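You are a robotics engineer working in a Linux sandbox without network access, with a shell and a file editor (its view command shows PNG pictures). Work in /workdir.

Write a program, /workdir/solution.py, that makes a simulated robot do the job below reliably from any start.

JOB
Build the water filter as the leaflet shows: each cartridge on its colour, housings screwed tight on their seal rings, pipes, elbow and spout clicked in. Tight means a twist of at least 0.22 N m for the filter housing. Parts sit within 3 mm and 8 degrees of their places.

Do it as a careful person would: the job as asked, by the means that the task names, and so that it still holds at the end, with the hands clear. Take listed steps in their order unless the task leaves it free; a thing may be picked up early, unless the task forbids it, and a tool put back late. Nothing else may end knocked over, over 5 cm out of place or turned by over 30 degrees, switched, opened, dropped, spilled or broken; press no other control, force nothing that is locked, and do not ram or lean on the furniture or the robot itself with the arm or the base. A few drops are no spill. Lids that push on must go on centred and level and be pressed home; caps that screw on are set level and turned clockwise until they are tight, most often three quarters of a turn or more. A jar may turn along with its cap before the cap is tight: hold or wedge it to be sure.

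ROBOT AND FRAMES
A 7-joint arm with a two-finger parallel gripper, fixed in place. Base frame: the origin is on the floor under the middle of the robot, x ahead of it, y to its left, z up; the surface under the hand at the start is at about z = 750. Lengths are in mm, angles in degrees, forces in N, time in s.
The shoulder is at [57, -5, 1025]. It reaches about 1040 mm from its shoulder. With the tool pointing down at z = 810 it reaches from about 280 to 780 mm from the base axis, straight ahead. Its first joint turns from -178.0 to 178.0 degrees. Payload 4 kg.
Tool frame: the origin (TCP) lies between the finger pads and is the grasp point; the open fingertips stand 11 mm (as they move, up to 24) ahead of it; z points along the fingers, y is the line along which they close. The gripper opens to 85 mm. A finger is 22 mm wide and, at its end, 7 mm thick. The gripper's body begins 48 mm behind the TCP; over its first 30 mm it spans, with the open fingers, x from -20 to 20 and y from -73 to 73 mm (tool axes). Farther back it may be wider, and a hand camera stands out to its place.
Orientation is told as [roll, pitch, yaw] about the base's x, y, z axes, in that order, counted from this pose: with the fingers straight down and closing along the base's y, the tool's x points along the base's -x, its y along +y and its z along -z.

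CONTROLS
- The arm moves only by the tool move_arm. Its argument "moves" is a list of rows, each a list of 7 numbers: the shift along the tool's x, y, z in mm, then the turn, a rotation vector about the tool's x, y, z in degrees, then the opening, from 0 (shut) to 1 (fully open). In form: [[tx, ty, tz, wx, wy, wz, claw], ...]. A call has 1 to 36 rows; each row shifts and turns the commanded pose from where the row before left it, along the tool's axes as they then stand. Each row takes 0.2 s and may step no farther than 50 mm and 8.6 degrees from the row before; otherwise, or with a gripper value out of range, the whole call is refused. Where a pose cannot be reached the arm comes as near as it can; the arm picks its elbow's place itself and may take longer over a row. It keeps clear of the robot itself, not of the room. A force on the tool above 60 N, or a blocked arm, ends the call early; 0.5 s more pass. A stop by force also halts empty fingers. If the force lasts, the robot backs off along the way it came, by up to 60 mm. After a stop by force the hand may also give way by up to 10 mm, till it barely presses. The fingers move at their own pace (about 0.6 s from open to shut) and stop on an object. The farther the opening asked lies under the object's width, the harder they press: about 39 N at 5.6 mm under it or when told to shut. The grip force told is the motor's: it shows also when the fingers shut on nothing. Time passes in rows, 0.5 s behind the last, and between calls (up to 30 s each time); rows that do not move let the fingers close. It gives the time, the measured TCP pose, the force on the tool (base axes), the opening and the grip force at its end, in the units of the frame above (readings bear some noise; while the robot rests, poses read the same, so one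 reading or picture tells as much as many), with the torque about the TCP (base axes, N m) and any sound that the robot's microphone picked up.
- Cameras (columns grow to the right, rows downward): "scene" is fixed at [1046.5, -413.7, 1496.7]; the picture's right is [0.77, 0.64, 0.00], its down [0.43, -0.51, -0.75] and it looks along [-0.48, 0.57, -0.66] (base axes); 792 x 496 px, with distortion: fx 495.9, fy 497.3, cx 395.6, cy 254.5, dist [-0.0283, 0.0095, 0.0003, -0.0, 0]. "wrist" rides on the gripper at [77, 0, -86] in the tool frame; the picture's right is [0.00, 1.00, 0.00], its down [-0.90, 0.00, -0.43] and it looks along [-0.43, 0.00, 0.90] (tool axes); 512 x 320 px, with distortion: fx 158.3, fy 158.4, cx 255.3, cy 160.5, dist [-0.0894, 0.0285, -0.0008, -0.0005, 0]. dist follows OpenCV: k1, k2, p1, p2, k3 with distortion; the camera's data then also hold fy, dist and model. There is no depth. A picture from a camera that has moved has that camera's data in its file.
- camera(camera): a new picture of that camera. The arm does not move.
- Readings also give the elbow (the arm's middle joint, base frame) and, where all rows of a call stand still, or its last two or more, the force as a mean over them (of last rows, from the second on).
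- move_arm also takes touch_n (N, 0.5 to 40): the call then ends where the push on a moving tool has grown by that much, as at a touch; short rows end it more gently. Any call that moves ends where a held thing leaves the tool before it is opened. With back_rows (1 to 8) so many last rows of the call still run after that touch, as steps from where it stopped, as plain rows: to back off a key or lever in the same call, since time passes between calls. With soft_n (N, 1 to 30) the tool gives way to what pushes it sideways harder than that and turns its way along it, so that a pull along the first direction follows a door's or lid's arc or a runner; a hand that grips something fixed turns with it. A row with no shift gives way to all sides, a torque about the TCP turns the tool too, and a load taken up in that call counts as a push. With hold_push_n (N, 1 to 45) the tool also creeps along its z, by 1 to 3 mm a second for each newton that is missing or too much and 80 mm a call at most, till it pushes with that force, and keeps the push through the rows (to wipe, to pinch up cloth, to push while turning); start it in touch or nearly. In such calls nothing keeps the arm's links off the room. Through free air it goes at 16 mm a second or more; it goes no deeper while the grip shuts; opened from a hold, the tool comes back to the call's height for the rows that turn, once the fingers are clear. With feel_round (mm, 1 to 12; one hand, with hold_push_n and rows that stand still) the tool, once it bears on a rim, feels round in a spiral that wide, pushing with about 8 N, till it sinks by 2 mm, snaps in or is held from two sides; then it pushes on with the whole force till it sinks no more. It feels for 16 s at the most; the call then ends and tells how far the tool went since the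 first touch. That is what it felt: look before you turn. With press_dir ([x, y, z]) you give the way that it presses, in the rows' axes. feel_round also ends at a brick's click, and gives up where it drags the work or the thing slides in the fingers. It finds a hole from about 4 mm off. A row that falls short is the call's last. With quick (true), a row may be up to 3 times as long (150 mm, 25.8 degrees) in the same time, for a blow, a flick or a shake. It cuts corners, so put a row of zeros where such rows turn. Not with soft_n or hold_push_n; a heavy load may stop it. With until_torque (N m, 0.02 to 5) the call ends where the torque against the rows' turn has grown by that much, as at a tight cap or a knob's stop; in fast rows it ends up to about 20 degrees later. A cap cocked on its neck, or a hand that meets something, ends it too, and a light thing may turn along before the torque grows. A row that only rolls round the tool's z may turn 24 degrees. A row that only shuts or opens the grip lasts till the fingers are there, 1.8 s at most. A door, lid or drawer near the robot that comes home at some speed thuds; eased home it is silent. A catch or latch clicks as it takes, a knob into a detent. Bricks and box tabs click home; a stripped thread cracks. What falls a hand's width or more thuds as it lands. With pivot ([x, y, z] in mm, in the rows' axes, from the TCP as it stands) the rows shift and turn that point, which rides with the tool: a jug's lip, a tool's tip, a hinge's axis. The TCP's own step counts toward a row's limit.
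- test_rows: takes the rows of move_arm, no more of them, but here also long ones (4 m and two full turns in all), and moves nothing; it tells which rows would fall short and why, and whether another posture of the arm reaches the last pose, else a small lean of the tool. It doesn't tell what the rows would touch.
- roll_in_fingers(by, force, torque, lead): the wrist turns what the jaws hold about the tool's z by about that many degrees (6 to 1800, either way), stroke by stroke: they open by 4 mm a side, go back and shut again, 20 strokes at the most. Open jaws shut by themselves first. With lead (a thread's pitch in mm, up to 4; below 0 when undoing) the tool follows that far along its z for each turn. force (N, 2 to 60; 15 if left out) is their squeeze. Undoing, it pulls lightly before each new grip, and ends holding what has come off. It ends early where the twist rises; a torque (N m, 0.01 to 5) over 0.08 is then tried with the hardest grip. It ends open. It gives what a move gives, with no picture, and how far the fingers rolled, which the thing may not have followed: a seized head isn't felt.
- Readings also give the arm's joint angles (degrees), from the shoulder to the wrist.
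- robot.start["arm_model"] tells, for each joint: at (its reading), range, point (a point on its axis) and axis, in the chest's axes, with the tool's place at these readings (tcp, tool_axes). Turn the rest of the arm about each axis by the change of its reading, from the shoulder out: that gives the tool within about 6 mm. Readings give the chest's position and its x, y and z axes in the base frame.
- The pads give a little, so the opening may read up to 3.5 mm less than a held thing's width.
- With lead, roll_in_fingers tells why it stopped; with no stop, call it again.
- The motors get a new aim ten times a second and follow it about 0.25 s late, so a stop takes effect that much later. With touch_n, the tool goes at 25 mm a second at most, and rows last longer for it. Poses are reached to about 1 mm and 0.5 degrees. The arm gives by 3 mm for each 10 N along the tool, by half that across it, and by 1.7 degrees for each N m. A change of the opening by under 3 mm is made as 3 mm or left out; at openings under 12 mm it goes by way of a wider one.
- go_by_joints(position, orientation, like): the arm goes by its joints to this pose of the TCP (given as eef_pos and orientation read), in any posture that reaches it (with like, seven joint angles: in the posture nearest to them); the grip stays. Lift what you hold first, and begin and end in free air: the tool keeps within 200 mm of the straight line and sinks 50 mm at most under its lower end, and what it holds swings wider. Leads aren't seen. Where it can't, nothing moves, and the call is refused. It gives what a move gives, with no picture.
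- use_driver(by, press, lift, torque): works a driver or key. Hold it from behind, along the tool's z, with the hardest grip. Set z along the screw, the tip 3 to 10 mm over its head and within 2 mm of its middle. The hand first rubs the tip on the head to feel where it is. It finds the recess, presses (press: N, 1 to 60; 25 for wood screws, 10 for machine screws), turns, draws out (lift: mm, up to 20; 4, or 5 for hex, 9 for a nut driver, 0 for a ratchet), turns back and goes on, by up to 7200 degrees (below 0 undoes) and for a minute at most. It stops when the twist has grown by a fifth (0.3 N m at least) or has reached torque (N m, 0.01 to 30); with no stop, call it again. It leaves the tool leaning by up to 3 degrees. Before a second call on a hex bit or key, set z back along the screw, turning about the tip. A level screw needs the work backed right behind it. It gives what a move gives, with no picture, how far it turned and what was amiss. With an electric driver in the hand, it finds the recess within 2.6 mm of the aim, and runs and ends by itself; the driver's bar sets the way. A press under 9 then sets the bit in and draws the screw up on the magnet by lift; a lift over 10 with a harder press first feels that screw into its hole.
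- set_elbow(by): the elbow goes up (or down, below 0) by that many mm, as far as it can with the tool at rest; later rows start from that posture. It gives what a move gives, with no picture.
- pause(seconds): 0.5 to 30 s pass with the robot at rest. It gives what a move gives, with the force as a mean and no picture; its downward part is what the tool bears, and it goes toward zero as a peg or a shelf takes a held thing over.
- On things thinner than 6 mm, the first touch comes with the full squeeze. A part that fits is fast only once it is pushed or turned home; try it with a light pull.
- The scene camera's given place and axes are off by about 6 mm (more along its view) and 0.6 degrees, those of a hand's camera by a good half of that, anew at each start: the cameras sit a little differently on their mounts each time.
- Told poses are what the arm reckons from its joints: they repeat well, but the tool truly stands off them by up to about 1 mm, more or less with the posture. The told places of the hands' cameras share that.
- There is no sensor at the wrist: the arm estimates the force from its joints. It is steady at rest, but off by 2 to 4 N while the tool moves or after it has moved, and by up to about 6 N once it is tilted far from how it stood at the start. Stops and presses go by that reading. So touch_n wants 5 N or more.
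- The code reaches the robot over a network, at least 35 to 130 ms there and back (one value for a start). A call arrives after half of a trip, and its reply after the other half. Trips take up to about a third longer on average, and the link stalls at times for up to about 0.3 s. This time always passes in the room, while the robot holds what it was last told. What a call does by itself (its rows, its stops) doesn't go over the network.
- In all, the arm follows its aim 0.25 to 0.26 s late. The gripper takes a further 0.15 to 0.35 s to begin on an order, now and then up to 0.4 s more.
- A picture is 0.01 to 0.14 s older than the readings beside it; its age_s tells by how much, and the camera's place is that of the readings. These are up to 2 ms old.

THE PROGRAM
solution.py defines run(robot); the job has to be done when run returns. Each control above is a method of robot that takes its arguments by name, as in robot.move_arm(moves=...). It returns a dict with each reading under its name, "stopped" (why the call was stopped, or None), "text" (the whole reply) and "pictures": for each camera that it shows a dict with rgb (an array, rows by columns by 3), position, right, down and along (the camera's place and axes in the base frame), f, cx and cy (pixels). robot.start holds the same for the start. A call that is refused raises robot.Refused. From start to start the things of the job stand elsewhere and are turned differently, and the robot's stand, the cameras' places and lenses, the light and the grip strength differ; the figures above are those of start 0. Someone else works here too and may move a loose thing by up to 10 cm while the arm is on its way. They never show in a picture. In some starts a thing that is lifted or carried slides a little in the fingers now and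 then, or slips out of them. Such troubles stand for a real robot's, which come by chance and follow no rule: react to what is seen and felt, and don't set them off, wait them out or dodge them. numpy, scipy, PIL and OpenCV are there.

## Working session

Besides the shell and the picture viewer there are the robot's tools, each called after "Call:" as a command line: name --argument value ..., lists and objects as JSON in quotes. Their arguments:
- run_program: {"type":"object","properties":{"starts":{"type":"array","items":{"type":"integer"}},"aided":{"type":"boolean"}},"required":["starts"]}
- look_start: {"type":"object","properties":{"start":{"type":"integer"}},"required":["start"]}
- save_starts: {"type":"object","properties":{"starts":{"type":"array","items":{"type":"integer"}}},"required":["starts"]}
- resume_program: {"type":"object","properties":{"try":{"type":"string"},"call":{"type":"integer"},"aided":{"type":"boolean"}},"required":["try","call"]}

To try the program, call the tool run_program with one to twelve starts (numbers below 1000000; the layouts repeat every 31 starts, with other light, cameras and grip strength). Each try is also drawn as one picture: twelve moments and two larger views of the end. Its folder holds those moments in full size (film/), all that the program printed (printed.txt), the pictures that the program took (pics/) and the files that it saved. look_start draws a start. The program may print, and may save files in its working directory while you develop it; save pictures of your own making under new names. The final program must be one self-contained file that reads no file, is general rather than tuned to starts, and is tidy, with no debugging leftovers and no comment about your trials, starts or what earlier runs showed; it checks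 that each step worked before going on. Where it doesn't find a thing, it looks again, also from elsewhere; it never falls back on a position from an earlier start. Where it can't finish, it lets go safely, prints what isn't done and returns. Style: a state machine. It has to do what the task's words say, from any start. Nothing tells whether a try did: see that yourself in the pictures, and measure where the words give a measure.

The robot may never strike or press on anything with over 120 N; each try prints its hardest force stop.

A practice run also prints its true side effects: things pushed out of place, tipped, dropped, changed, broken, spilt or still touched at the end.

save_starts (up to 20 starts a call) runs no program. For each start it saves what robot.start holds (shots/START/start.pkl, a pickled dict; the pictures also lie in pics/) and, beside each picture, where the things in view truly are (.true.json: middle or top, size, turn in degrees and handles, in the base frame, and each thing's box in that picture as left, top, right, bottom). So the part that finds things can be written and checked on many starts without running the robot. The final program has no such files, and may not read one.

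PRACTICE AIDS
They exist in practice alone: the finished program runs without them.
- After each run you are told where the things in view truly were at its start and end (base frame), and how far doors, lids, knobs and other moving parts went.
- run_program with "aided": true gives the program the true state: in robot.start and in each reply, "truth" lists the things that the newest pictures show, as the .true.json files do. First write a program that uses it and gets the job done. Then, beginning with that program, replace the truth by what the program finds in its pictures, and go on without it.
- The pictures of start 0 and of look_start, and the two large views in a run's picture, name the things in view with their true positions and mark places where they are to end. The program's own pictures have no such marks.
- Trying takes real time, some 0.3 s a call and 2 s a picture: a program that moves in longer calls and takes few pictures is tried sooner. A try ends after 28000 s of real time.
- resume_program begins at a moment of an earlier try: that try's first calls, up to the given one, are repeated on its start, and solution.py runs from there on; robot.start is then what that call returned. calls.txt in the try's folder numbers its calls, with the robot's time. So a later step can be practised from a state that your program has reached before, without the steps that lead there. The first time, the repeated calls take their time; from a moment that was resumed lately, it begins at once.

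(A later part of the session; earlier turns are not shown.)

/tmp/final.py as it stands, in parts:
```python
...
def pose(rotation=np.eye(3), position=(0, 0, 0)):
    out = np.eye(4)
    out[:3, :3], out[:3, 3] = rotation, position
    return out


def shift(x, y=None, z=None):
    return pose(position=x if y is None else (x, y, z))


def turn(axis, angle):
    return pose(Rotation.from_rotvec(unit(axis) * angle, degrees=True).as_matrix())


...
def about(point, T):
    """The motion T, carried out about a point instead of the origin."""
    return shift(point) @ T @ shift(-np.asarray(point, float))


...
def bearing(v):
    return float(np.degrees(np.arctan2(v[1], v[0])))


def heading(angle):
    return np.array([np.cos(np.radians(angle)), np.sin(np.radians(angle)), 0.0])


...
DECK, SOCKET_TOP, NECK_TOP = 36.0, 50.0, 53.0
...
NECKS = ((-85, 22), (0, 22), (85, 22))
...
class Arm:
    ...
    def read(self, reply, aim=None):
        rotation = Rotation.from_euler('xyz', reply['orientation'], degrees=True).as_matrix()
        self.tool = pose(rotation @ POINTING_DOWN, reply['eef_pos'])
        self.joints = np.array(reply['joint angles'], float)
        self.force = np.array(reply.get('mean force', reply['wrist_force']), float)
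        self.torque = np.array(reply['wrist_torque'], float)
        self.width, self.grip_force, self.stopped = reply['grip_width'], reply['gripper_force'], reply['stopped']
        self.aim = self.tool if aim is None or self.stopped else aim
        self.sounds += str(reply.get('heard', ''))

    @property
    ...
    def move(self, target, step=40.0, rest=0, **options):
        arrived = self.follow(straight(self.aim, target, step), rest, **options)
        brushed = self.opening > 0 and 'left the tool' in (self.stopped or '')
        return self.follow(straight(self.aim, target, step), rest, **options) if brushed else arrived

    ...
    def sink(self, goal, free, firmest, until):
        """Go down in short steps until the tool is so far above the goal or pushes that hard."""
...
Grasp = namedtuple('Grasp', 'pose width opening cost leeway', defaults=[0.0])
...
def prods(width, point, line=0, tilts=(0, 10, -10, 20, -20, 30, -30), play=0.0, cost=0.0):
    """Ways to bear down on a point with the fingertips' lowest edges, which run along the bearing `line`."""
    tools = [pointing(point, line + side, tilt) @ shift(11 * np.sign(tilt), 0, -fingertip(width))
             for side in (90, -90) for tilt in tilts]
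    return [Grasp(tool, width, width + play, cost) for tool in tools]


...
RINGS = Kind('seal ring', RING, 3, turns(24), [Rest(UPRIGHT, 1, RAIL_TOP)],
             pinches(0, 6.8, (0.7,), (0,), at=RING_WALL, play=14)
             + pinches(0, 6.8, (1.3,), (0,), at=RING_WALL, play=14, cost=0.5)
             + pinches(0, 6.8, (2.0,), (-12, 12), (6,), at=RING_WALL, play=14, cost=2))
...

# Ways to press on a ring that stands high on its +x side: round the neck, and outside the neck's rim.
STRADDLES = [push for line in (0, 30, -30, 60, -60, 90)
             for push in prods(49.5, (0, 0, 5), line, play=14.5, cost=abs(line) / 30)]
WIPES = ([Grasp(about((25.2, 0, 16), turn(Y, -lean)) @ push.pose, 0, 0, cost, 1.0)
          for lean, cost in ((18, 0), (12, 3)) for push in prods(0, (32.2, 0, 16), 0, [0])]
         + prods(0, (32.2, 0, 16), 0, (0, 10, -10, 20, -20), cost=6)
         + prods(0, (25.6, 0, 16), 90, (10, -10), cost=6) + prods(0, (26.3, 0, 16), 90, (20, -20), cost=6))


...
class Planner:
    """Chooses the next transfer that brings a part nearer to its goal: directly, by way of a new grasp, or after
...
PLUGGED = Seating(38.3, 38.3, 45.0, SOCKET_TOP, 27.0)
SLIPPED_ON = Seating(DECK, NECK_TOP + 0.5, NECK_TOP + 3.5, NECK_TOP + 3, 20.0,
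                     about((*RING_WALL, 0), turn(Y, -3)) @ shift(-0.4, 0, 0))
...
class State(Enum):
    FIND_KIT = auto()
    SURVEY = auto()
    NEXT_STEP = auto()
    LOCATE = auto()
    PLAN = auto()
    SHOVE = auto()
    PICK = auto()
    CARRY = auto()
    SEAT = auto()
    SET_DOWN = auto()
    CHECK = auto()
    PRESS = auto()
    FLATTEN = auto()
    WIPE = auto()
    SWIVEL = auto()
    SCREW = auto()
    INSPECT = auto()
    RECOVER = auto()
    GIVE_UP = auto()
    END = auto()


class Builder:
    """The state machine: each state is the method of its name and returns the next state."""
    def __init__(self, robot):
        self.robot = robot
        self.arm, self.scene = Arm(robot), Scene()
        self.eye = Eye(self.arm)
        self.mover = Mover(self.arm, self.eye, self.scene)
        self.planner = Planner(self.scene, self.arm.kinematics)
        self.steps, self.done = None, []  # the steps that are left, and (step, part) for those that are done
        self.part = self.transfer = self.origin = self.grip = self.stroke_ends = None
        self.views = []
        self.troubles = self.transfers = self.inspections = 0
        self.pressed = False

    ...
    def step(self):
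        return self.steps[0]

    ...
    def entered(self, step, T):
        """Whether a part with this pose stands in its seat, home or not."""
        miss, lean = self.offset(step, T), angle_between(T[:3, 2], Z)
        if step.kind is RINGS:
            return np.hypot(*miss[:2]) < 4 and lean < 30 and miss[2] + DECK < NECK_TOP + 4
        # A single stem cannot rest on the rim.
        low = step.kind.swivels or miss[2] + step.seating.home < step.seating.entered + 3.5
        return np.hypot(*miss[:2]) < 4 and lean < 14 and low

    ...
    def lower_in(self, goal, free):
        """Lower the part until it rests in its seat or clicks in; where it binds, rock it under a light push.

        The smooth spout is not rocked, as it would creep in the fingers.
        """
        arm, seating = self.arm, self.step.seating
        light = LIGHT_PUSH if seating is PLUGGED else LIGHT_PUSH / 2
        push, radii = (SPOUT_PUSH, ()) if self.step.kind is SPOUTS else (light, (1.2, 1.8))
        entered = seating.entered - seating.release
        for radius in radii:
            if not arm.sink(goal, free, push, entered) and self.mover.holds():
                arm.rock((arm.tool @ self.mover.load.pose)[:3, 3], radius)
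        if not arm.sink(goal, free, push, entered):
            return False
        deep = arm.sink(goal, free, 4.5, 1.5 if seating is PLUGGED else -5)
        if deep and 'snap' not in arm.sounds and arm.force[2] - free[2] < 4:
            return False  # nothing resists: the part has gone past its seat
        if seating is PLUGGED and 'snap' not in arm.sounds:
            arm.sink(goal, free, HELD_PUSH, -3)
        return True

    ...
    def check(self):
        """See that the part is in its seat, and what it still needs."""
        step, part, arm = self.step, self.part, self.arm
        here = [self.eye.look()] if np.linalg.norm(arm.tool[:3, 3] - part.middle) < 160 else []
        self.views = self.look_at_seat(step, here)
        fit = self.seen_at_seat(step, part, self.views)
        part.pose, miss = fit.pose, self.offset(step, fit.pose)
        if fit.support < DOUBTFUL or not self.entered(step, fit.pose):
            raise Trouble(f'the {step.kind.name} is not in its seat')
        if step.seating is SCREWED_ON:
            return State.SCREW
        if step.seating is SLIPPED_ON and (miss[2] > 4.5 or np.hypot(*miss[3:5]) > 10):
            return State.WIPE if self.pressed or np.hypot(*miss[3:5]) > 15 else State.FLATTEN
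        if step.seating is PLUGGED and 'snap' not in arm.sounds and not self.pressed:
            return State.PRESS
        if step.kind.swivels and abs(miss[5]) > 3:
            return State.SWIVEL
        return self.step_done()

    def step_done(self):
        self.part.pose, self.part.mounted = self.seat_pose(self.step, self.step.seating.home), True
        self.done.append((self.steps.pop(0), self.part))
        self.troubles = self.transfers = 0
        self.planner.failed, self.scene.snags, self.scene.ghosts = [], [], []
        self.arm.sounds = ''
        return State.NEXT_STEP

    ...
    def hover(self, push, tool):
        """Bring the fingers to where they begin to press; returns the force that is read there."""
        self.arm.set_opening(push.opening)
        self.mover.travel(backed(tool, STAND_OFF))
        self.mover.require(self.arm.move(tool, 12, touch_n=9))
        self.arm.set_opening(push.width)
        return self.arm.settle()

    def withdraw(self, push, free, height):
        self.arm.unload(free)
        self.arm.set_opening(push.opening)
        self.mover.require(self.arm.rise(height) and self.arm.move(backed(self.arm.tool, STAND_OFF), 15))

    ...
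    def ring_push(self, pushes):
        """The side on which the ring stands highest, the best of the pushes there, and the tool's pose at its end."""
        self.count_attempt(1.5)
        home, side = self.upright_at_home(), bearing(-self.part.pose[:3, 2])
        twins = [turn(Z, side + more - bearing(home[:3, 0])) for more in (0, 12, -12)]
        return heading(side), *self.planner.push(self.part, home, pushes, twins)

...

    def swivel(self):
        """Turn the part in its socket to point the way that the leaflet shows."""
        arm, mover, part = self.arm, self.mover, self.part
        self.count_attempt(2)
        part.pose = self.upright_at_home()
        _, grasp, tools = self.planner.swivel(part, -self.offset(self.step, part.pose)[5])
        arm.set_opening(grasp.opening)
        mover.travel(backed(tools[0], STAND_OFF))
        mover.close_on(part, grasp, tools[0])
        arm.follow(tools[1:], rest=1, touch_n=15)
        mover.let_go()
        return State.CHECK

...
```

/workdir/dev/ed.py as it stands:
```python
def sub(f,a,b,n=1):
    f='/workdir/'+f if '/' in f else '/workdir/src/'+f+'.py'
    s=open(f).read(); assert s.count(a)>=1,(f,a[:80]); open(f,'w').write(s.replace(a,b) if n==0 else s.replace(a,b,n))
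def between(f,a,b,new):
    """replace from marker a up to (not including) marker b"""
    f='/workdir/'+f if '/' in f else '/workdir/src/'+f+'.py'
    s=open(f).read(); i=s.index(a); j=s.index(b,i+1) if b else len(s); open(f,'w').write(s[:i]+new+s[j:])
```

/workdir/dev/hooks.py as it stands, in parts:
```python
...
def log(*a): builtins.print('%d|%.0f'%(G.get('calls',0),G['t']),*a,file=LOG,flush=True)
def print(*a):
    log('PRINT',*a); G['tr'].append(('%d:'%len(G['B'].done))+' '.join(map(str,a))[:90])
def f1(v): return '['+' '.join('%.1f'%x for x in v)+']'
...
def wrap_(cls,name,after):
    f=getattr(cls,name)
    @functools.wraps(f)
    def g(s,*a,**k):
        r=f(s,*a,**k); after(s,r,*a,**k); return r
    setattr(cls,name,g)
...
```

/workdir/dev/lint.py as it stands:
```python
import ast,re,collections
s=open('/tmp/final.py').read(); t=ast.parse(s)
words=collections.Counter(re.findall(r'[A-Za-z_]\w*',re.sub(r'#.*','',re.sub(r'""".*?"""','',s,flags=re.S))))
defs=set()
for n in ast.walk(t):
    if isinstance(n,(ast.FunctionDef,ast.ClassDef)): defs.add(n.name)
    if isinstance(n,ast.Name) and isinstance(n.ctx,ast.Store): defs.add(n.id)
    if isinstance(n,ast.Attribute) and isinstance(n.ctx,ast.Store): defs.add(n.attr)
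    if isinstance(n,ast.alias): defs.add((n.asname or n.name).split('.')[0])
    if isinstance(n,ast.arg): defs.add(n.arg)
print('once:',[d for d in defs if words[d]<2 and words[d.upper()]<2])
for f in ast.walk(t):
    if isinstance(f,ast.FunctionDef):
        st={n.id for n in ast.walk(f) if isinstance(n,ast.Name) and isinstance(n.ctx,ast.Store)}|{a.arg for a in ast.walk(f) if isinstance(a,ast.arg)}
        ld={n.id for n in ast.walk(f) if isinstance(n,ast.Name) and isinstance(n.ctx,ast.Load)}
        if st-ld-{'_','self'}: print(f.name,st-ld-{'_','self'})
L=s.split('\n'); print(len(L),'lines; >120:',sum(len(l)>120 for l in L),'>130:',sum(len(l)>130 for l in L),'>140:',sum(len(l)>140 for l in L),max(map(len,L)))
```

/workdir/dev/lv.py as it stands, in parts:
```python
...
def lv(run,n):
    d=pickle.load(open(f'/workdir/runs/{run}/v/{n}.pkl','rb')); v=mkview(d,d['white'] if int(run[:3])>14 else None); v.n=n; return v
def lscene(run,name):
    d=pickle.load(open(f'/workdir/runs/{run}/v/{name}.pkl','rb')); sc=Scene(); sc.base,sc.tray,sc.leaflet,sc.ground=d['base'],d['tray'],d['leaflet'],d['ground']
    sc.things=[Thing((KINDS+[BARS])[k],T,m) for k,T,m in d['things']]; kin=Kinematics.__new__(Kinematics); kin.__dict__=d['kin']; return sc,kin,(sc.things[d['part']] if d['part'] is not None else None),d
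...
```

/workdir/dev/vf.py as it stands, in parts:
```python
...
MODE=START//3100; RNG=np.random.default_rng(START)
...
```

```bash
cd /workdir; grep -n -A28 "def push" src/i_plan.py; grep -n "RING" src/c_parts.py; for r in runs/03[1-8]_start*; do [ -f $r/log.txt ] && grep -E " WIPE | FLATTEN |atseat" $r/log.txt | awk -v r=$(basename $r) '/atseat/{prev2=prev; prev=$0; if(w){print r, w, "|", prevw, "->", $0; w=""}} / WIPE | FLATTEN /{w=$2" "$3; prevw=prev}' | sed -e 's/[0-9]*|[0-9]* *atseat//g'; done | cut -c1-150 | grep -E "^03[578]|^031"
```

```text
243:    def push(self, thing, home, pushes, twins=None):
244-        """The best way to press a part home, and the tool's pose once it is there."""
245-        room = self.room(thing)
246-        options = [(room.hold(thing.kind, Place(home), push, twins), push) for push in pushes]
247-        hold, push = min(options, key=lambda option: option[0].cost + option[1].cost)
248-        if hold.twin is None:
249-            raise Trouble(f'the {thing.kind.name} cannot be pressed')
250-        return push, home @ hold.twin @ push.pose
251-
252-    def swivel(self, thing, angle):
253-        """The grasp, and the tool's poses, that turn a seated part by as much of an angle as one stroke can."""
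254-        room, best = self.room(thing), Stroke(np.inf, None, None)
255-        for grasp, whole in product(thing.kind.grasps_for(thing.pose, SKEWED), (angle, angle - 360 * np.sign(angle))):
256-            cost = grasp.cost + abs(whole) / 120
257-            if cost < best.cost:
258-                cost += room.hold(thing.kind, Place(thing.pose, 0.0), grasp).cost
259-            if cost < best.cost:
260-                tools = [thing.pose @ turn(Z, part) @ grasp.pose
261-                         for part in np.linspace(0, whole, 2 + int(abs(whole) / 6))]
262-                free = list(takewhile(lambda T: self.kinematics.solve(tools[0], T) is not None
263-                                      and room.hand_gap(T, grasp.width) > 0, tools))
264-                while len(free) > 1 and np.isinf(room.access(thing.kind.shape, free[-1], grasp, 0.0)):
265-                    free.pop()
266-                left = abs(whole) * (len(tools) - len(free)) / (len(tools) - 1)
267-                cost += (left > 0) * (REGRASP + left / 15)
268-                best = Stroke(cost, grasp, free) if len(free) > 1 and cost < best.cost else best
269-        if best.grasp is None:
270-            raise Trouble(f'the {thing.kind.name} cannot be turned')
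271-        return best
48:RING = Shape([post(0.4, 4.6, 29, RED, 24.3)])
031_start220 WIPE 5 |  0.99/190 [0.2 0.0 10.6 15.2 8.0 0.0] ->  0.95/123 [0.4 0.6 1.5 -0.7 2.2 0.0]
031_start221 WIPE 4 |  0.96/210 [0.1 0.7 11.4 -18.1 -8.9 0.0] ->  0.95/108 [0.2 -0.3 0.8 0.5 2.0 0.0]
031_start221 WIPE 5 |  0.95/197 [0.5 0.2 11.2 -15.7 10.4 0.0] ->  0.90/116 [1.0 -0.2 1.3 -2.4 -6.5 0.0]
031_start230 FLATTEN 5 |  0.96/191 [0.3 -0.3 11.3 -11.0 9.2 -0.0] ->  0.99/179 [0.5 -0.2 10.9 -11.2 -5.6 0.0]
031_start230 WIPE 5 |  0.99/179 [0.5 -0.2 10.9 -11.2 -5.6 0.0] ->  0.97/104 [-0.2 -0.7 -0.6 0.2 0.0 0.0]
031_start233 WIPE 4 |  0.97/201 [-0.0 0.4 11.6 -14.0 -14.3 0.0] ->  0.96/110 [0.5 -0.5 0.8 2.2 0.9 0.0]
031_start233 FLATTEN 5 |  0.94/140 [-0.5 -0.3 0.7 -1.2 10.8 -0.0] ->  0.91/134 [0.2 -0.6 1.5 -2.8 1.2 0.0]
031_start238 WIPE 4 |  0.93/186 [-0.5 0.4 12.6 3.1 -21.4 0.0] ->  0.95/110 [0.5 0.2 1.2 -0.2 2.2 0.0]
031_start243 WIPE 3 |  0.97/223 [0.7 1.0 12.3 -21.1 5.1 0.0] ->  0.95/106 [0.7 0.3 0.8 0.9 -2.9 0.0]
031_start243 WIPE 4 |  0.99/177 [-0.0 0.3 10.3 -14.7 8.7 0.0] ->  0.95/109 [0.4 -0.9 1.1 -0.6 -3.7 0.0]
031_start243 WIPE 5 |  0.97/207 [0.3 -0.0 11.3 -7.6 13.9 0.0] ->  0.95/108 [0.2 -0.5 1.0 -3.1 -3.2 0.0]
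031_start244 WIPE 4 |  0.94/210 [0.5 0.2 11.2 -1.8 16.3 0.0] ->  0.98/117 [0.5 0.3 1.4 1.3 -0.9 0.0]
031_start245 WIPE 4 |  0.96/191 [0.2 0.1 10.9 -14.0 -9.4 0.0] ->  0.95/107 [0.1 -0.9 0.3 -1.0 -0.5 0.0]
035_start251 FLATTEN 5 |  0.96/153 [0.3 -0.5 8.1 -8.5 -4.5 0.0] ->  0.92/120 [0.6 -0.6 1.3 0.3 0.9 0.0]
035_start253 WIPE 5 |  0.98/189 [0.6 -0.1 11.3 -1.2 20.7 -0.0] ->  0.93/109 [-0.3 -0.2 1.6 -0.6 -1.2 0.0]
035_start254 FLATTEN 3 |  0.95/182 [-0.4 0.4 9.3 -2.0 11.6 0.0] ->  0.91/121 [-0.3 0.4 1.9 -2.3 -2.4 0.0]
035_start254 WIPE 4 |  0.91/209 [1.3 0.6 11.8 -1.3 21.2 0.1] ->  0.92/111 [0.8 -0.4 1.8 -2.5 -1.1 0.0]
035_start254 WIPE 5 |  0.96/214 [0.4 0.2 11.2 -6.6 17.1 0.0] ->  0.90/115 [1.0 -0.2 2.0 -2.3 -1.7 0.0]
035_start258 WIPE 4 |  0.94/184 [0.8 0.3 9.7 -14.7 -6.0 0.0] ->  0.91/107 [0.2 -0.5 0.9 1.2 2.1 0.0]
035_start258 WIPE 5 |  0.96/187 [0.3 0.2 10.8 -15.9 -9.9 0.0] ->  0.92/118 [-0.3 0.6 1.4 -2.3 -0.5 0.0]
035_start262 WIPE 3 |  0.95/220 [-0.2 1.8 12.9 -25.8 1.7 0.1] ->  0.98/178 [0.7 0.9 8.6 5.7 -13.5 -0.0]
035_start262 FLATTEN 3 |  0.98/178 [0.7 0.9 8.6 5.7 -13.5 -0.0] ->  0.84/146 [0.6 1.0 2.5 -4.1 1.1 0.0]
035_start262 FLATTEN 4 |  0.94/203 [-0.2 0.4 10.2 -12.1 7.4 0.0] ->  0.84/112 [0.2 -0.6 2.0 -1.9 -3.5 0.0]
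035_start262 WIPE 5 |  0.99/225 [0.1 0.6 11.6 -19.2 14.2 0.0] ->  0.86/111 [-0.3 -0.6 2.1 -0.9 -2.9 0.0]
035_start268 WIPE 4 |  0.97/191 [0.1 0.2 9.9 -16.7 1.1 0.0] ->  0.92/112 [0.4 -0.7 1.0 -0.6 -5.7 0.0]
035_start268 WIPE 5 |  0.96/221 [0.3 0.3 11.1 -10.8 18.4 0.0] ->  0.92/111 [0.1 -0.6 1.8 -1.2 -3.6 0.0]
035_start269 WIPE 4 |  0.95/181 [-0.5 0.8 12.6 -5.0 -21.4 0.0] ->  0.91/121 [-0.5 0.8 1.6 -1.9 -0.4 0.0]
035_start272 WIPE 3 |  0.95/226 [0.5 0.9 11.5 -15.7 5.8 0.0] ->  0.89/109 [0.3 -0.1 1.5 -0.3 -3.1 0.0]
035_start272 WIPE 4 |  0.95/222 [0.7 0.4 10.3 -9.0 12.4 0.0] ->  0.95/163 [0.3 0.5 11.2 -14.2 -14.6 0.0]
035_start272 WIPE 4 |  0.95/163 [0.3 0.5 11.2 -14.2 -14.6 0.0] ->  0.90/109 [0.4 -0.2 1.6 -1.4 2.5 0.0]
037_start254 WIPE 4 |  0.97/178 [0.2 0.2 10.1 -11.3 12.0 0.0] ->  0.90/109 [0.1 -0.5 1.0 -0.9 -5.5 0.0]
037_start254 WIPE 5 |  0.95/196 [0.9 -0.2 11.0 1.6 19.2 -0.0] ->  0.90/111 [0.5 -0.5 1.7 -3.3 -1.4 0.0]
037_start275 FLATTEN 4 |  0.99/184 [-0.1 0.2 8.7 -6.2 10.4 0.0] ->  0.95/107 [-0.4 0.0 1.3 -1.4 -0.6 0.0]
037_start277 WIPE 4 |  0.96/196 [0.2 0.5 11.1 -9.6 -15.5 0.0] ->  0.96/120 [0.7 -0.6 0.6 0.5 0.8 0.0]
037_start277 WIPE 5 |  0.97/197 [0.0 0.0 11.5 -16.5 0.6 0.0] ->  0.97/109 [-0.7 -0.6 -0.1 1.7 1.2 0.0]
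037_start278 FLATTEN 3 |  1.00/195 [0.1 0.1 10.9 -11.6 -7.8 0.0] ->  0.99/178 [-0.5 -0.3 9.6 -11.2 -6.6 -0.0]
037_start278 WIPE 3 |  0.99/178 [-0.5 -0.3 9.6 -11.2 -6.6 -0.0] ->  0.96/107 [0.1 -0.2 0.9 -0.1 2.2 0.0]
037_start278 WIPE 4 |  0.99/210 [-0.1 0.3 11.3 -21.8 -2.8 0.0] ->  0.96/111 [-0.7 -1.0 -0.2 -0.2 2.7 0.0]
037_start278 WIPE 5 |  0.97/190 [-0.3 0.5 11.7 -13.1 -17.0 0.0] ->  0.94/112 [-0.3 -0.5 1.2 0.1 0.4 0.0]
037_start280 WIPE 4 |  0.94/171 [0.2 0.0 10.1 6.3 14.6 0.0] ->  0.95/105 [-0.3 0.6 0.4 -1.1 -0.5 0.0]
037_start282 FLATTEN 5 |  0.96/173 [0.5 -0.3 9.8 -10.1 -5.0 0.0] ->  0.93/117 [0.6 -0.4 1.4 0.1 1.3 0.0]
037_start283 WIPE 3 |  0.96/185 [0.1 0.6 10.9 -18.3 0.4 0.0] ->  0.92/110 [1.2 -0.0 1.1 0.9 -6.0 0.0]
037_start283 WIPE 4 |  0.97/206 [0.0 0.9 12.0 -22.0 -8.6 0.0] ->  0.96/106 [-0.7 -0.3 -0.4 1.1 0.5 0.0]
037_start283 WIPE 5 |  0.98/215 [0.4 0.7 12.3 -22.7 8.0 0.0] ->  0.95/156 [-0.5 0.2 8.1 2.9 -9.5 -0.0]
037_start283 FLATTEN 5 |  0.95/156 [-0.5 0.2 8.1 2.9 -9.5 -0.0] ->  0.93/128 [0.9 0.2 1.6 -1.5 1.1 0.0]
037_start284 WIPE 3 |  0.98/171 [-0.3 0.3 9.9 -14.6 6.5 0.0] ->  0.91/113 [0.3 0.4 1.8 -0.0 -6.4 0.0]
037_start284 WIPE 4 |  0.97/222 [-0.2 1.1 12.1 -24.3 -0.8 0.0] ->  0.91/118 [-0.6 -1.2 0.1 -0.8 7.9 0.0]
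038_start286 WIPE 5 |  0.98/208 [-0.5 0.9 12.6 -23.2 -11.3 0.0] ->  0.97/208 [0.2 -1.0 11.3 17.4 15.1 0.0]
038_start286 WIPE 5 |  0.97/208 [0.2 -1.0 11.3 17.4 15.1 0.0] ->  0.96/201 [-0.6 0.3 12.0 -18.1 -13.6 0.0]
038_start286 WIPE 5 |  0.96/201 [-0.6 0.3 12.0 -18.1 -13.6 0.0] ->  0.96/108 [0.2 0.2 0.9 -2.4 -0.6 0.0]
038_start292 FLATTEN 4 |  0.95/190 [-0.2 0.2 9.4 -3.0 11.0 -0.0] ->  0.91/111 [0.2 -0.6 1.7 -0.8 -1.0 0.0]
038_start295 WIPE 4 |  1.00/163 [-0.4 -0.2 9.8 -18.2 1.5 0.0] ->  0.96/178 [-0.2 -0.1 8.4 1.1 11.5 0.0]
038_start295 FLATTEN 4 |  0.96/178 [-0.2 -0.1 8.4 1.1 11.5 0.0] ->  0.94/108 [-0.7 -0.1 0.6 0.3 0.5 0.0]
038_start299 WIPE 3 |  0.93/181 [-0.3 1.1 11.7 -19.2 -14.2 0.0] ->  0.59/145 [1.1 3.8 0.6 -25.6 -38.8 -0.1]
038_start299 WIPE 3 |  0.96/187 [-0.3 0.2 10.0 -18.6 -6.8 0.0] ->  0.91/163 [-0.8 0.1 8.3 7.5 -3.4 -0.0]
038_start299 FLATTEN 3 |  0.91/163 [-0.8 0.1 8.3 7.5 -3.4 -0.0] ->  0.88/134 [0.4 0.9 2.8 -4.9 -0.0 0.0]
038_start299 WIPE 4 |  0.99/181 [0.1 0.3 10.2 -15.7 11.3 0.0] ->  0.90/122 [0.3 0.4 1.5 -3.1 -6.1 0.0]
038_start299 WIPE 5 |  0.99/181 [0.2 0.5 10.8 -17.4 9.2 0.0] ->  0.90/110 [-1.3 0.3 0.0 -1.0 2.5 0.0]
038_start301 WIPE 3 |  0.96/164 [-0.4 1.6 12.9 -22.6 -11.1 0.1] ->  0.99/179 [-1.8 2.3 9.7 -22.3 -5.0 -0.1]
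038_start301 WIPE 3 |  0.99/179 [-1.8 2.3 9.7 -22.3 -5.0 -0.1] ->  0.98/117 [-2.1 2.6 8.6 -22.6 -5.0 -0.1]
038_start301 WIPE 3 |  0.98/117 [-2.1 2.6 8.6 -22.6 -5.0 -0.1] ->  0.98/95 [-2.8 2.6 6.1 -20.1 -11.5 -0.0]
038_start301 WIPE 3 |  0.98/95 [-2.8 2.6 6.1 -20.1 -11.5 -0.0] ->  0.95/95 [-3.1 2.3 5.4 -17.0 -13.1 -0.0]
038_start301 WIPE 3 |  0.95/95 [-3.1 2.3 5.4 -17.0 -13.1 -0.0] ->  0.94/216 [-2.2 3.8 12.0 -22.4 -10.8 -0.0]
038_start303 WIPE 3 |  1.00/166 [0.2 0.0 10.1 -18.3 6.0 0.0] ->  0.99/187 [-0.5 -2.6 10.5 23.5 -0.4 0.0]
038_start303 WIPE 3 |  0.99/187 [-0.5 -2.6 10.5 23.5 -0.4 0.0] ->  0.84/255 [0.1 -7.6 14.1 26.8 -0.5 0.0]
038_start303 WIPE 4 |  0.96/183 [-0.3 0.2 11.2 -10.8 -18.1 0.0] ->  0.98/117 [-0.5 0.7 0.7 1.5 0.9 0.0]
038_start303 WIPE 5 |  1.00/141 [-0.5 0.2 8.5 5.9 17.4 0.0] ->  0.95/110 [-0.3 0.1 1.3 -3.3 -1.2 0.0]
038_start307 FLATTEN 5 |  0.93/201 [0.4 -0.0 11.6 -0.6 10.7 -0.0] ->  0.93/113 [0.3 -0.5 1.2 -0.2 -0.4 0.0]
```

```bash
cd /workdir; python3 dev/lv.py 3 038_start301:49 038_start301:50 038_start301:51 038_start301:53 038_start301:55 038_start301:57 2>&1 | tail -3; cat dev/lv.py | head -40
```

```text
exec(open('/workdir/dev/lib.py').read())
def lv(run,n):
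    d=pickle.load(open(f'/workdir/runs/{run}/v/{n}.pkl','rb')); v=mkview(d,d['white'] if int(run[:3])>14 else None); v.n=n; return v
def lscene(run,name):
    d=pickle.load(open(f'/workdir/runs/{run}/v/{name}.pkl','rb')); sc=Scene(); sc.base,sc.tray,sc.leaflet,sc.ground=d['base'],d['tray'],d['leaflet'],d['ground']
    sc.things=[Thing((KINDS+[BARS])[k],T,m) for k,T,m in d['things']]; kin=Kinematics.__new__(Kinematics); kin.__dict__=d['kin']; return sc,kin,(sc.things[d['part']] if d['part'] is not None else None),d
if __name__=='__main__' and len(sys.argv)>2 and sys.argv[1].isdigit():
    # lv.py cols run:n[:half[:x,y,z]] ...   crop round the step's part with its believed pose
    ims=[]
    for a in sys.argv[2:]:
        r,n,*k=a.split(':'); v=lv(r,n); d=v.d
        if k and k[0]=='f': im=cv2.convertScaleAbs(v.rgb[:,:,::-1],alpha=1.3)
        else:
            if 'load' in d: sh,T=(KINDS+[BARS])[d['load'][0]].shape,v.tool@d['load'][1]
            else: kk,T=d['things'][d['part'] or 0]; sh=(KINDS+[BARS])[kk].shape
            c=apply(T,sh.middle) if len(k)<2 else np.array(k[1].split(','),float)
            im=overlay(v,[(sh,T)] if len(k)<2 else [],c,float(k[0]) if k else sh.reach*1.6,n=330,gain=1.2)
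        cv2.putText(im,a[4:],(5,15),0,0.45,(0,0,255),1); ims.append(im)
    cv2.imwrite('/workdir/dev/z.png',mont(ims,int(sys.argv[1])))
```

View /workdir/dev/z.png

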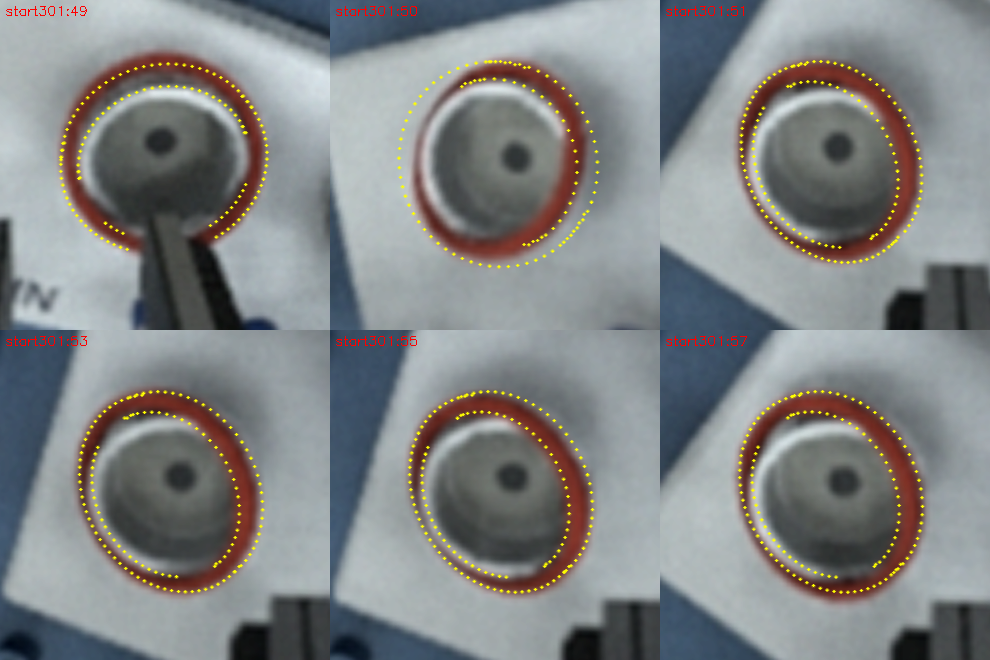

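```bash
cd /workdir; grep -n -A10 "^def prods" src/g_kinds.py; cat dev/vf.py | head -70; cat dev/v2.py | head -30; grep -n "def sweep\|\.sweep" src/*.py
```

```text
37:def prods(width, point, line=0, tilts=(0, 10, -10, 20, -20, 30, -30), play=0.0, cost=0.0):
38-    """Ways to bear down on a point with the fingertips' lowest edges, which run along the bearing `line`."""
39-    tools = [pointing(point, line + side, tilt) @ shift(11 * np.sign(tilt), 0, -fingertip(width))
40-             for side in (90, -90) for tilt in tilts]
41-    return [Grasp(tool, width, width + play, cost) for tool in tools]
42-
43-
44-@dataclass(eq=False)
45-class Kind:
46-    name: str
47-    shape: Shape
# focused tests, chosen by START//3100: 1 spout only, 2 cartridge drops, 3 housing drops, 4 plug drops, 5 rings only, 6 ring drops
MODE=START//3100; RNG=np.random.default_rng(START)
_fk=Builder.find_kit
def fk(s):
    r=_fk(s)
    keep={1:[12],2:[6,7,8],3:[9,10],4:[0,1],9:[0,1],5:[3,4,5],6:[3,4,5],7:[12],10:[12],11:[3,6,9]}.get(MODE)
    if keep:
        if MODE in(1,7,10):
            ph=[apply(s.seat_pose(st,st.seating.home),st.kind.shape.skin) for st in s.steps[:3]+s.steps[9:12]]; fx=Scene.fixtures
            s.scene.fixtures=lambda:fx(s.scene)+ph
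        s.steps=[s.steps[k] for k in keep]; G['n_steps']=len(keep)
    return r
Builder.find_kit=fk
if MODE: G['hook']=lambda s:not s.steps or G['t']>(4500 if MODE==8 else 2500)
_tr=Mover.travel
def tr(s,target):
    b=G['B']; key=len(b.done)
    if MODE in(2,3,4,6,8,9) and s.load and G['state']=='carry' and key not in G.setdefault('dropped',set()) and (MODE!=8 or RNG.random()<0.2):
        G['dropped'].add(key); share=RNG.choice([0.85,0.92,1.0] if MODE==9 else [0,0.3,0.6,1.0]); room=s.room(); log('DROP',share)
        if share==1: _tr(s,target)
        else:
            s.arm.move(room.overhead(s.arm.tool,s.arm.width,s.load),25)
            if share: _tr(s,room.overhead(shift(share*(target-s.arm.tool)[:3,3]*[1,1,0])@s.arm.tool,s.arm.width,s.load))
        s.arm.set_opening(s.arm.width+12); s.arm.move(raised(s.arm.tool,25)); s.arm.set_opening(0); s.require(True)
    return _tr(s,target)
Mover.travel=tr
if MODE==7:
    _pw=Planner.plan
    def pw(s,*a):
        if G.setdefault('shoves',0)<2: G['shoves']+=1; return NO_TRANSFER
        return _pw(s,*a)
    Planner.plan=pw
if MODE==10:
    _seat=Builder.seat
    def seat10(s):
        s.grip=inverse(s.arm.tool)@raised(s.arm.tool@s.mover.load.pose,11); s.mover.load=s.mover.load._replace(pose=s.grip); log(' FORCED belief +11')
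        s.slid_grip=lambda view:Fit(None,0,0,0)
        return _seat(s)
    Builder.seat=seat10
if MODE==11:
    _screw=Builder.screw
    def screw11(s):
        if G.get('once'): return _screw(s)
        G['once']=1; s.step_done=lambda:State.LOCATE
        try: return _screw(s)
        finally: del s.step_done
    Builder.screw=screw11
wrap_(Builder,'tighten',lambda s,r:log(' tight',r))
def hook(s):
    if G['t']>3200: return True
G['hook']=hook
wrap_(Planner,'shove',lambda s,r,*a:log(' shove',r and [f1(apply(T,(0,0,fingertip(0)))) for T in r]))
src/i_plan.py:99:    def sweep(self, thing, tool, way, length):
src/i_plan.py:288:                    ends = next(filter(None, (room.sweep(thing, tool, way, length) for tool in tools)), None)
src/k_machine.py:137:        self.views += self.sweep()
src/k_machine.py:150:    def sweep(self, xs=(-340, -170, 0, 170, 340), ys=(-80, 90), height=300):
src/k_machine.py:170:            self.views += self.sweep((480, 255, 85, -85, -255, -480), (-150, 0, 200), 250)
src/k_machine.py:184:        self.views = self.sweep()
```

```bash
cd /workdir; cp -r src src_ctx17a; cat > /tmp/e.py <<'EOF'
exec(open('/workdir/dev/ed.py').read())
between('g_kinds',"# Ways to press on a ring that stands high","STRADDLES =","# Ways to press on a ring that stands high on its +x side: round the neck, outside the neck's rim, and from inside.\n") if False else None
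sub('g_kinds',"# Ways to press on a ring that stands high on its +x side: round the neck, and outside the neck's rim.","# Ways to press on a ring that stands high on its +x side: round the neck, outside the neck's rim, and from inside.")
sub('g_kinds',"""         + prods(0, (25.6, 0, 16), 90, (10, -10), cost=6) + prods(0, (26.3, 0, 16), 90, (20, -20), cost=6))
""","""         + [push for push in prods(0, (25.6, 0, 16), 90, (10, -10, 20, -20), cost=6) if push.pose[0, 2] > 0])
NUDGES = [Grasp(about((25.2, 0, 18), turn(Y, lean)) @ push.pose, 0, 0, cost + more, 1.0)
          for lean, cost in ((12, 0), (22, 1), (0, 3)) for x, line, more in ((14.2, 90, 0), (17.7, 0, 2))
          for push in prods(0, (x, 0, 18), line, [0])]
""")
sub('k_machine',"    WIPE = auto()\n","    WIPE = auto()\n    UNHOOK = auto()\n")
sub('k_machine',"self.troubles = self.transfers = self.inspections = 0","self.troubles = self.transfers = self.wipes = self.inspections = 0")
sub('k_machine',"        self.troubles = self.transfers = 0\n","        self.troubles = self.transfers = self.wipes = 0\n")
sub('k_machine',"return np.hypot(*miss[:2]) < 4 and lean < 30","return np.hypot(*miss[:2]) < 6 and lean < 30")
sub('k_machine',"""        if step.seating is SLIPPED_ON and (miss[2] > 4.5 or np.hypot(*miss[3:5]) > 10):
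            return State.WIPE if self.pressed or np.hypot(*miss[3:5]) > 15 else State.FLATTEN
        if step.seating is PLUGGED and 'snap' not in arm.sounds and not self.pressed:
""","""        if step.seating is SLIPPED_ON and (miss[2] > 4.5 or np.hypot(*miss[3:5]) > 10):
            if not self.pressed and np.hypot(*miss[3:5]) < 15:
                return State.FLATTEN
            self.wipes += 1
            return State.WIPE if self.wipes % 2 else State.UNHOOK
        if step.seating is PLUGGED and not self.pressed and ('snap' not in arm.sounds or miss[2] > 4):
""")
sub('k_machine',"""    def swivel(self):
""",'''    def unhook(self):
        """Push a ring that lies across the rim of its neck outward, from inside and just above the rim."""
        outward, push, goal = self.ring_push(NUDGES)
        free = self.hover(push, shift(-13 * outward) @ goal)
        self.arm.move(goal, 2, rest=2, touch_n=8)
        self.pressed = False
        self.withdraw(push, free, 15)
        return State.CHECK

    def swivel(self):
''')
sub('k_machine',"""        if not arm.sink(goal, free, push, entered):
            return False
""","""        if 'snap' not in arm.sounds and not arm.sink(goal, free, push, entered) and 'snap' not in arm.sounds:
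            return False
""") if False else None
sub('k_machine',"""        if not arm.sink(goal, free, push, entered):
            return False
""","""        if not arm.sink(goal, free, push, entered):
            return 'snap' in arm.sounds
""")
sub('f_arm',"""        self.sounds += str(reply.get('heard', ''))
""","""        heard = str(reply.get('heard', ''))
        self.sounds = '' if 'pop' in heard else self.sounds + heard  # a pop undoes an earlier snap
""")
EOF
python3 /tmp/e.py; cat >> dev/vf.py <<'EOF'
if MODE==5:
    _ck5=Builder.check
    def ck5(s):
        if s.wipes==0: s.wipes=1
        return _ck5(s)
    Builder.check=ck5
    wrap_(Builder,'ring_push',lambda s,r,*a:log(' rpush lean',f1([r[2][:3,2]@r[0]]),'y',f1([abs(r[2][:3,1]@r[0])])))
EOF
cat src/[a-z]_*.py > /tmp/final.py; python3 dev/lint.py; dev/mk.sh dev/v2.py dev/vf.py; cat > /tmp/t.py <<'EOF'
exec(open('/workdir/dev/lv.py').read().split("if __name__")[0])
import glob,os
names=sorted(os.path.basename(p)[:-4] for p in glob.glob('/workdir/runs/038_start301/v/plan*.pkl'))
sc,kin,part,d=lscene('038_start301',names[-1] if names else 'plan74')
pl=Planner(sc,kin)
ring=[t for t in sc.things if t.kind is RINGS][0] if part is None else part
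for at in NECKS:
  home=sc.base@shift(*at,DECK)
  out=[]
  for side in range(0,360,45):
    row=''
    for P in (WIPES,NUDGES):
      try:
        push,goal=pl.push(ring,home,P,[turn(Z,side+m-bearing(home[:3,0])) for m in (0,12,-12)]); row+='%+.2f '%(goal[:3,2]@heading(side))
      except Trouble: row+=' --   '
    out.append(row)
  print(at,round(np.hypot(*home[:2,3])),round(bearing(home[:3,3])),'|'.join(out))
EOF
python3 /tmp/t.py; grep -n "pop" runs/03[578]*/log.txt | head -5
```

```text
once: ['__post_init__']
2557 lines; >120: 0 >130: 0 >140: 0 120
(-85, 22) 743 37 +0.31 -0.00 |+0.30  --   |+0.31 +0.00 |+0.30 -0.20 |+0.00 -0.20 |+0.00 -0.20 |-0.00 -0.20 |+0.30 -0.20 
(0, 22) 760 31 +0.31  --   |+0.30  --   |+0.31  --   |-0.03 -0.20 |+0.00 -0.20 |+0.00 -0.20 |-0.00 -0.20 |+0.30  --   
(85, 22) 785 25 +0.31  --   |+0.30  --   |+0.30  --   |-0.03 -0.20 |-0.03 -0.20 |-0.03 -0.20 |+0.04 -0.20 |+0.30  --   
runs/038_start31006/log.txt:257:196|361    . move 2 {'touch_n': 9} p [627.0 161.5 840.5] F [-3.8 -5.1 2.9] Mz -0.05 w 19.8 g42  pop 
```

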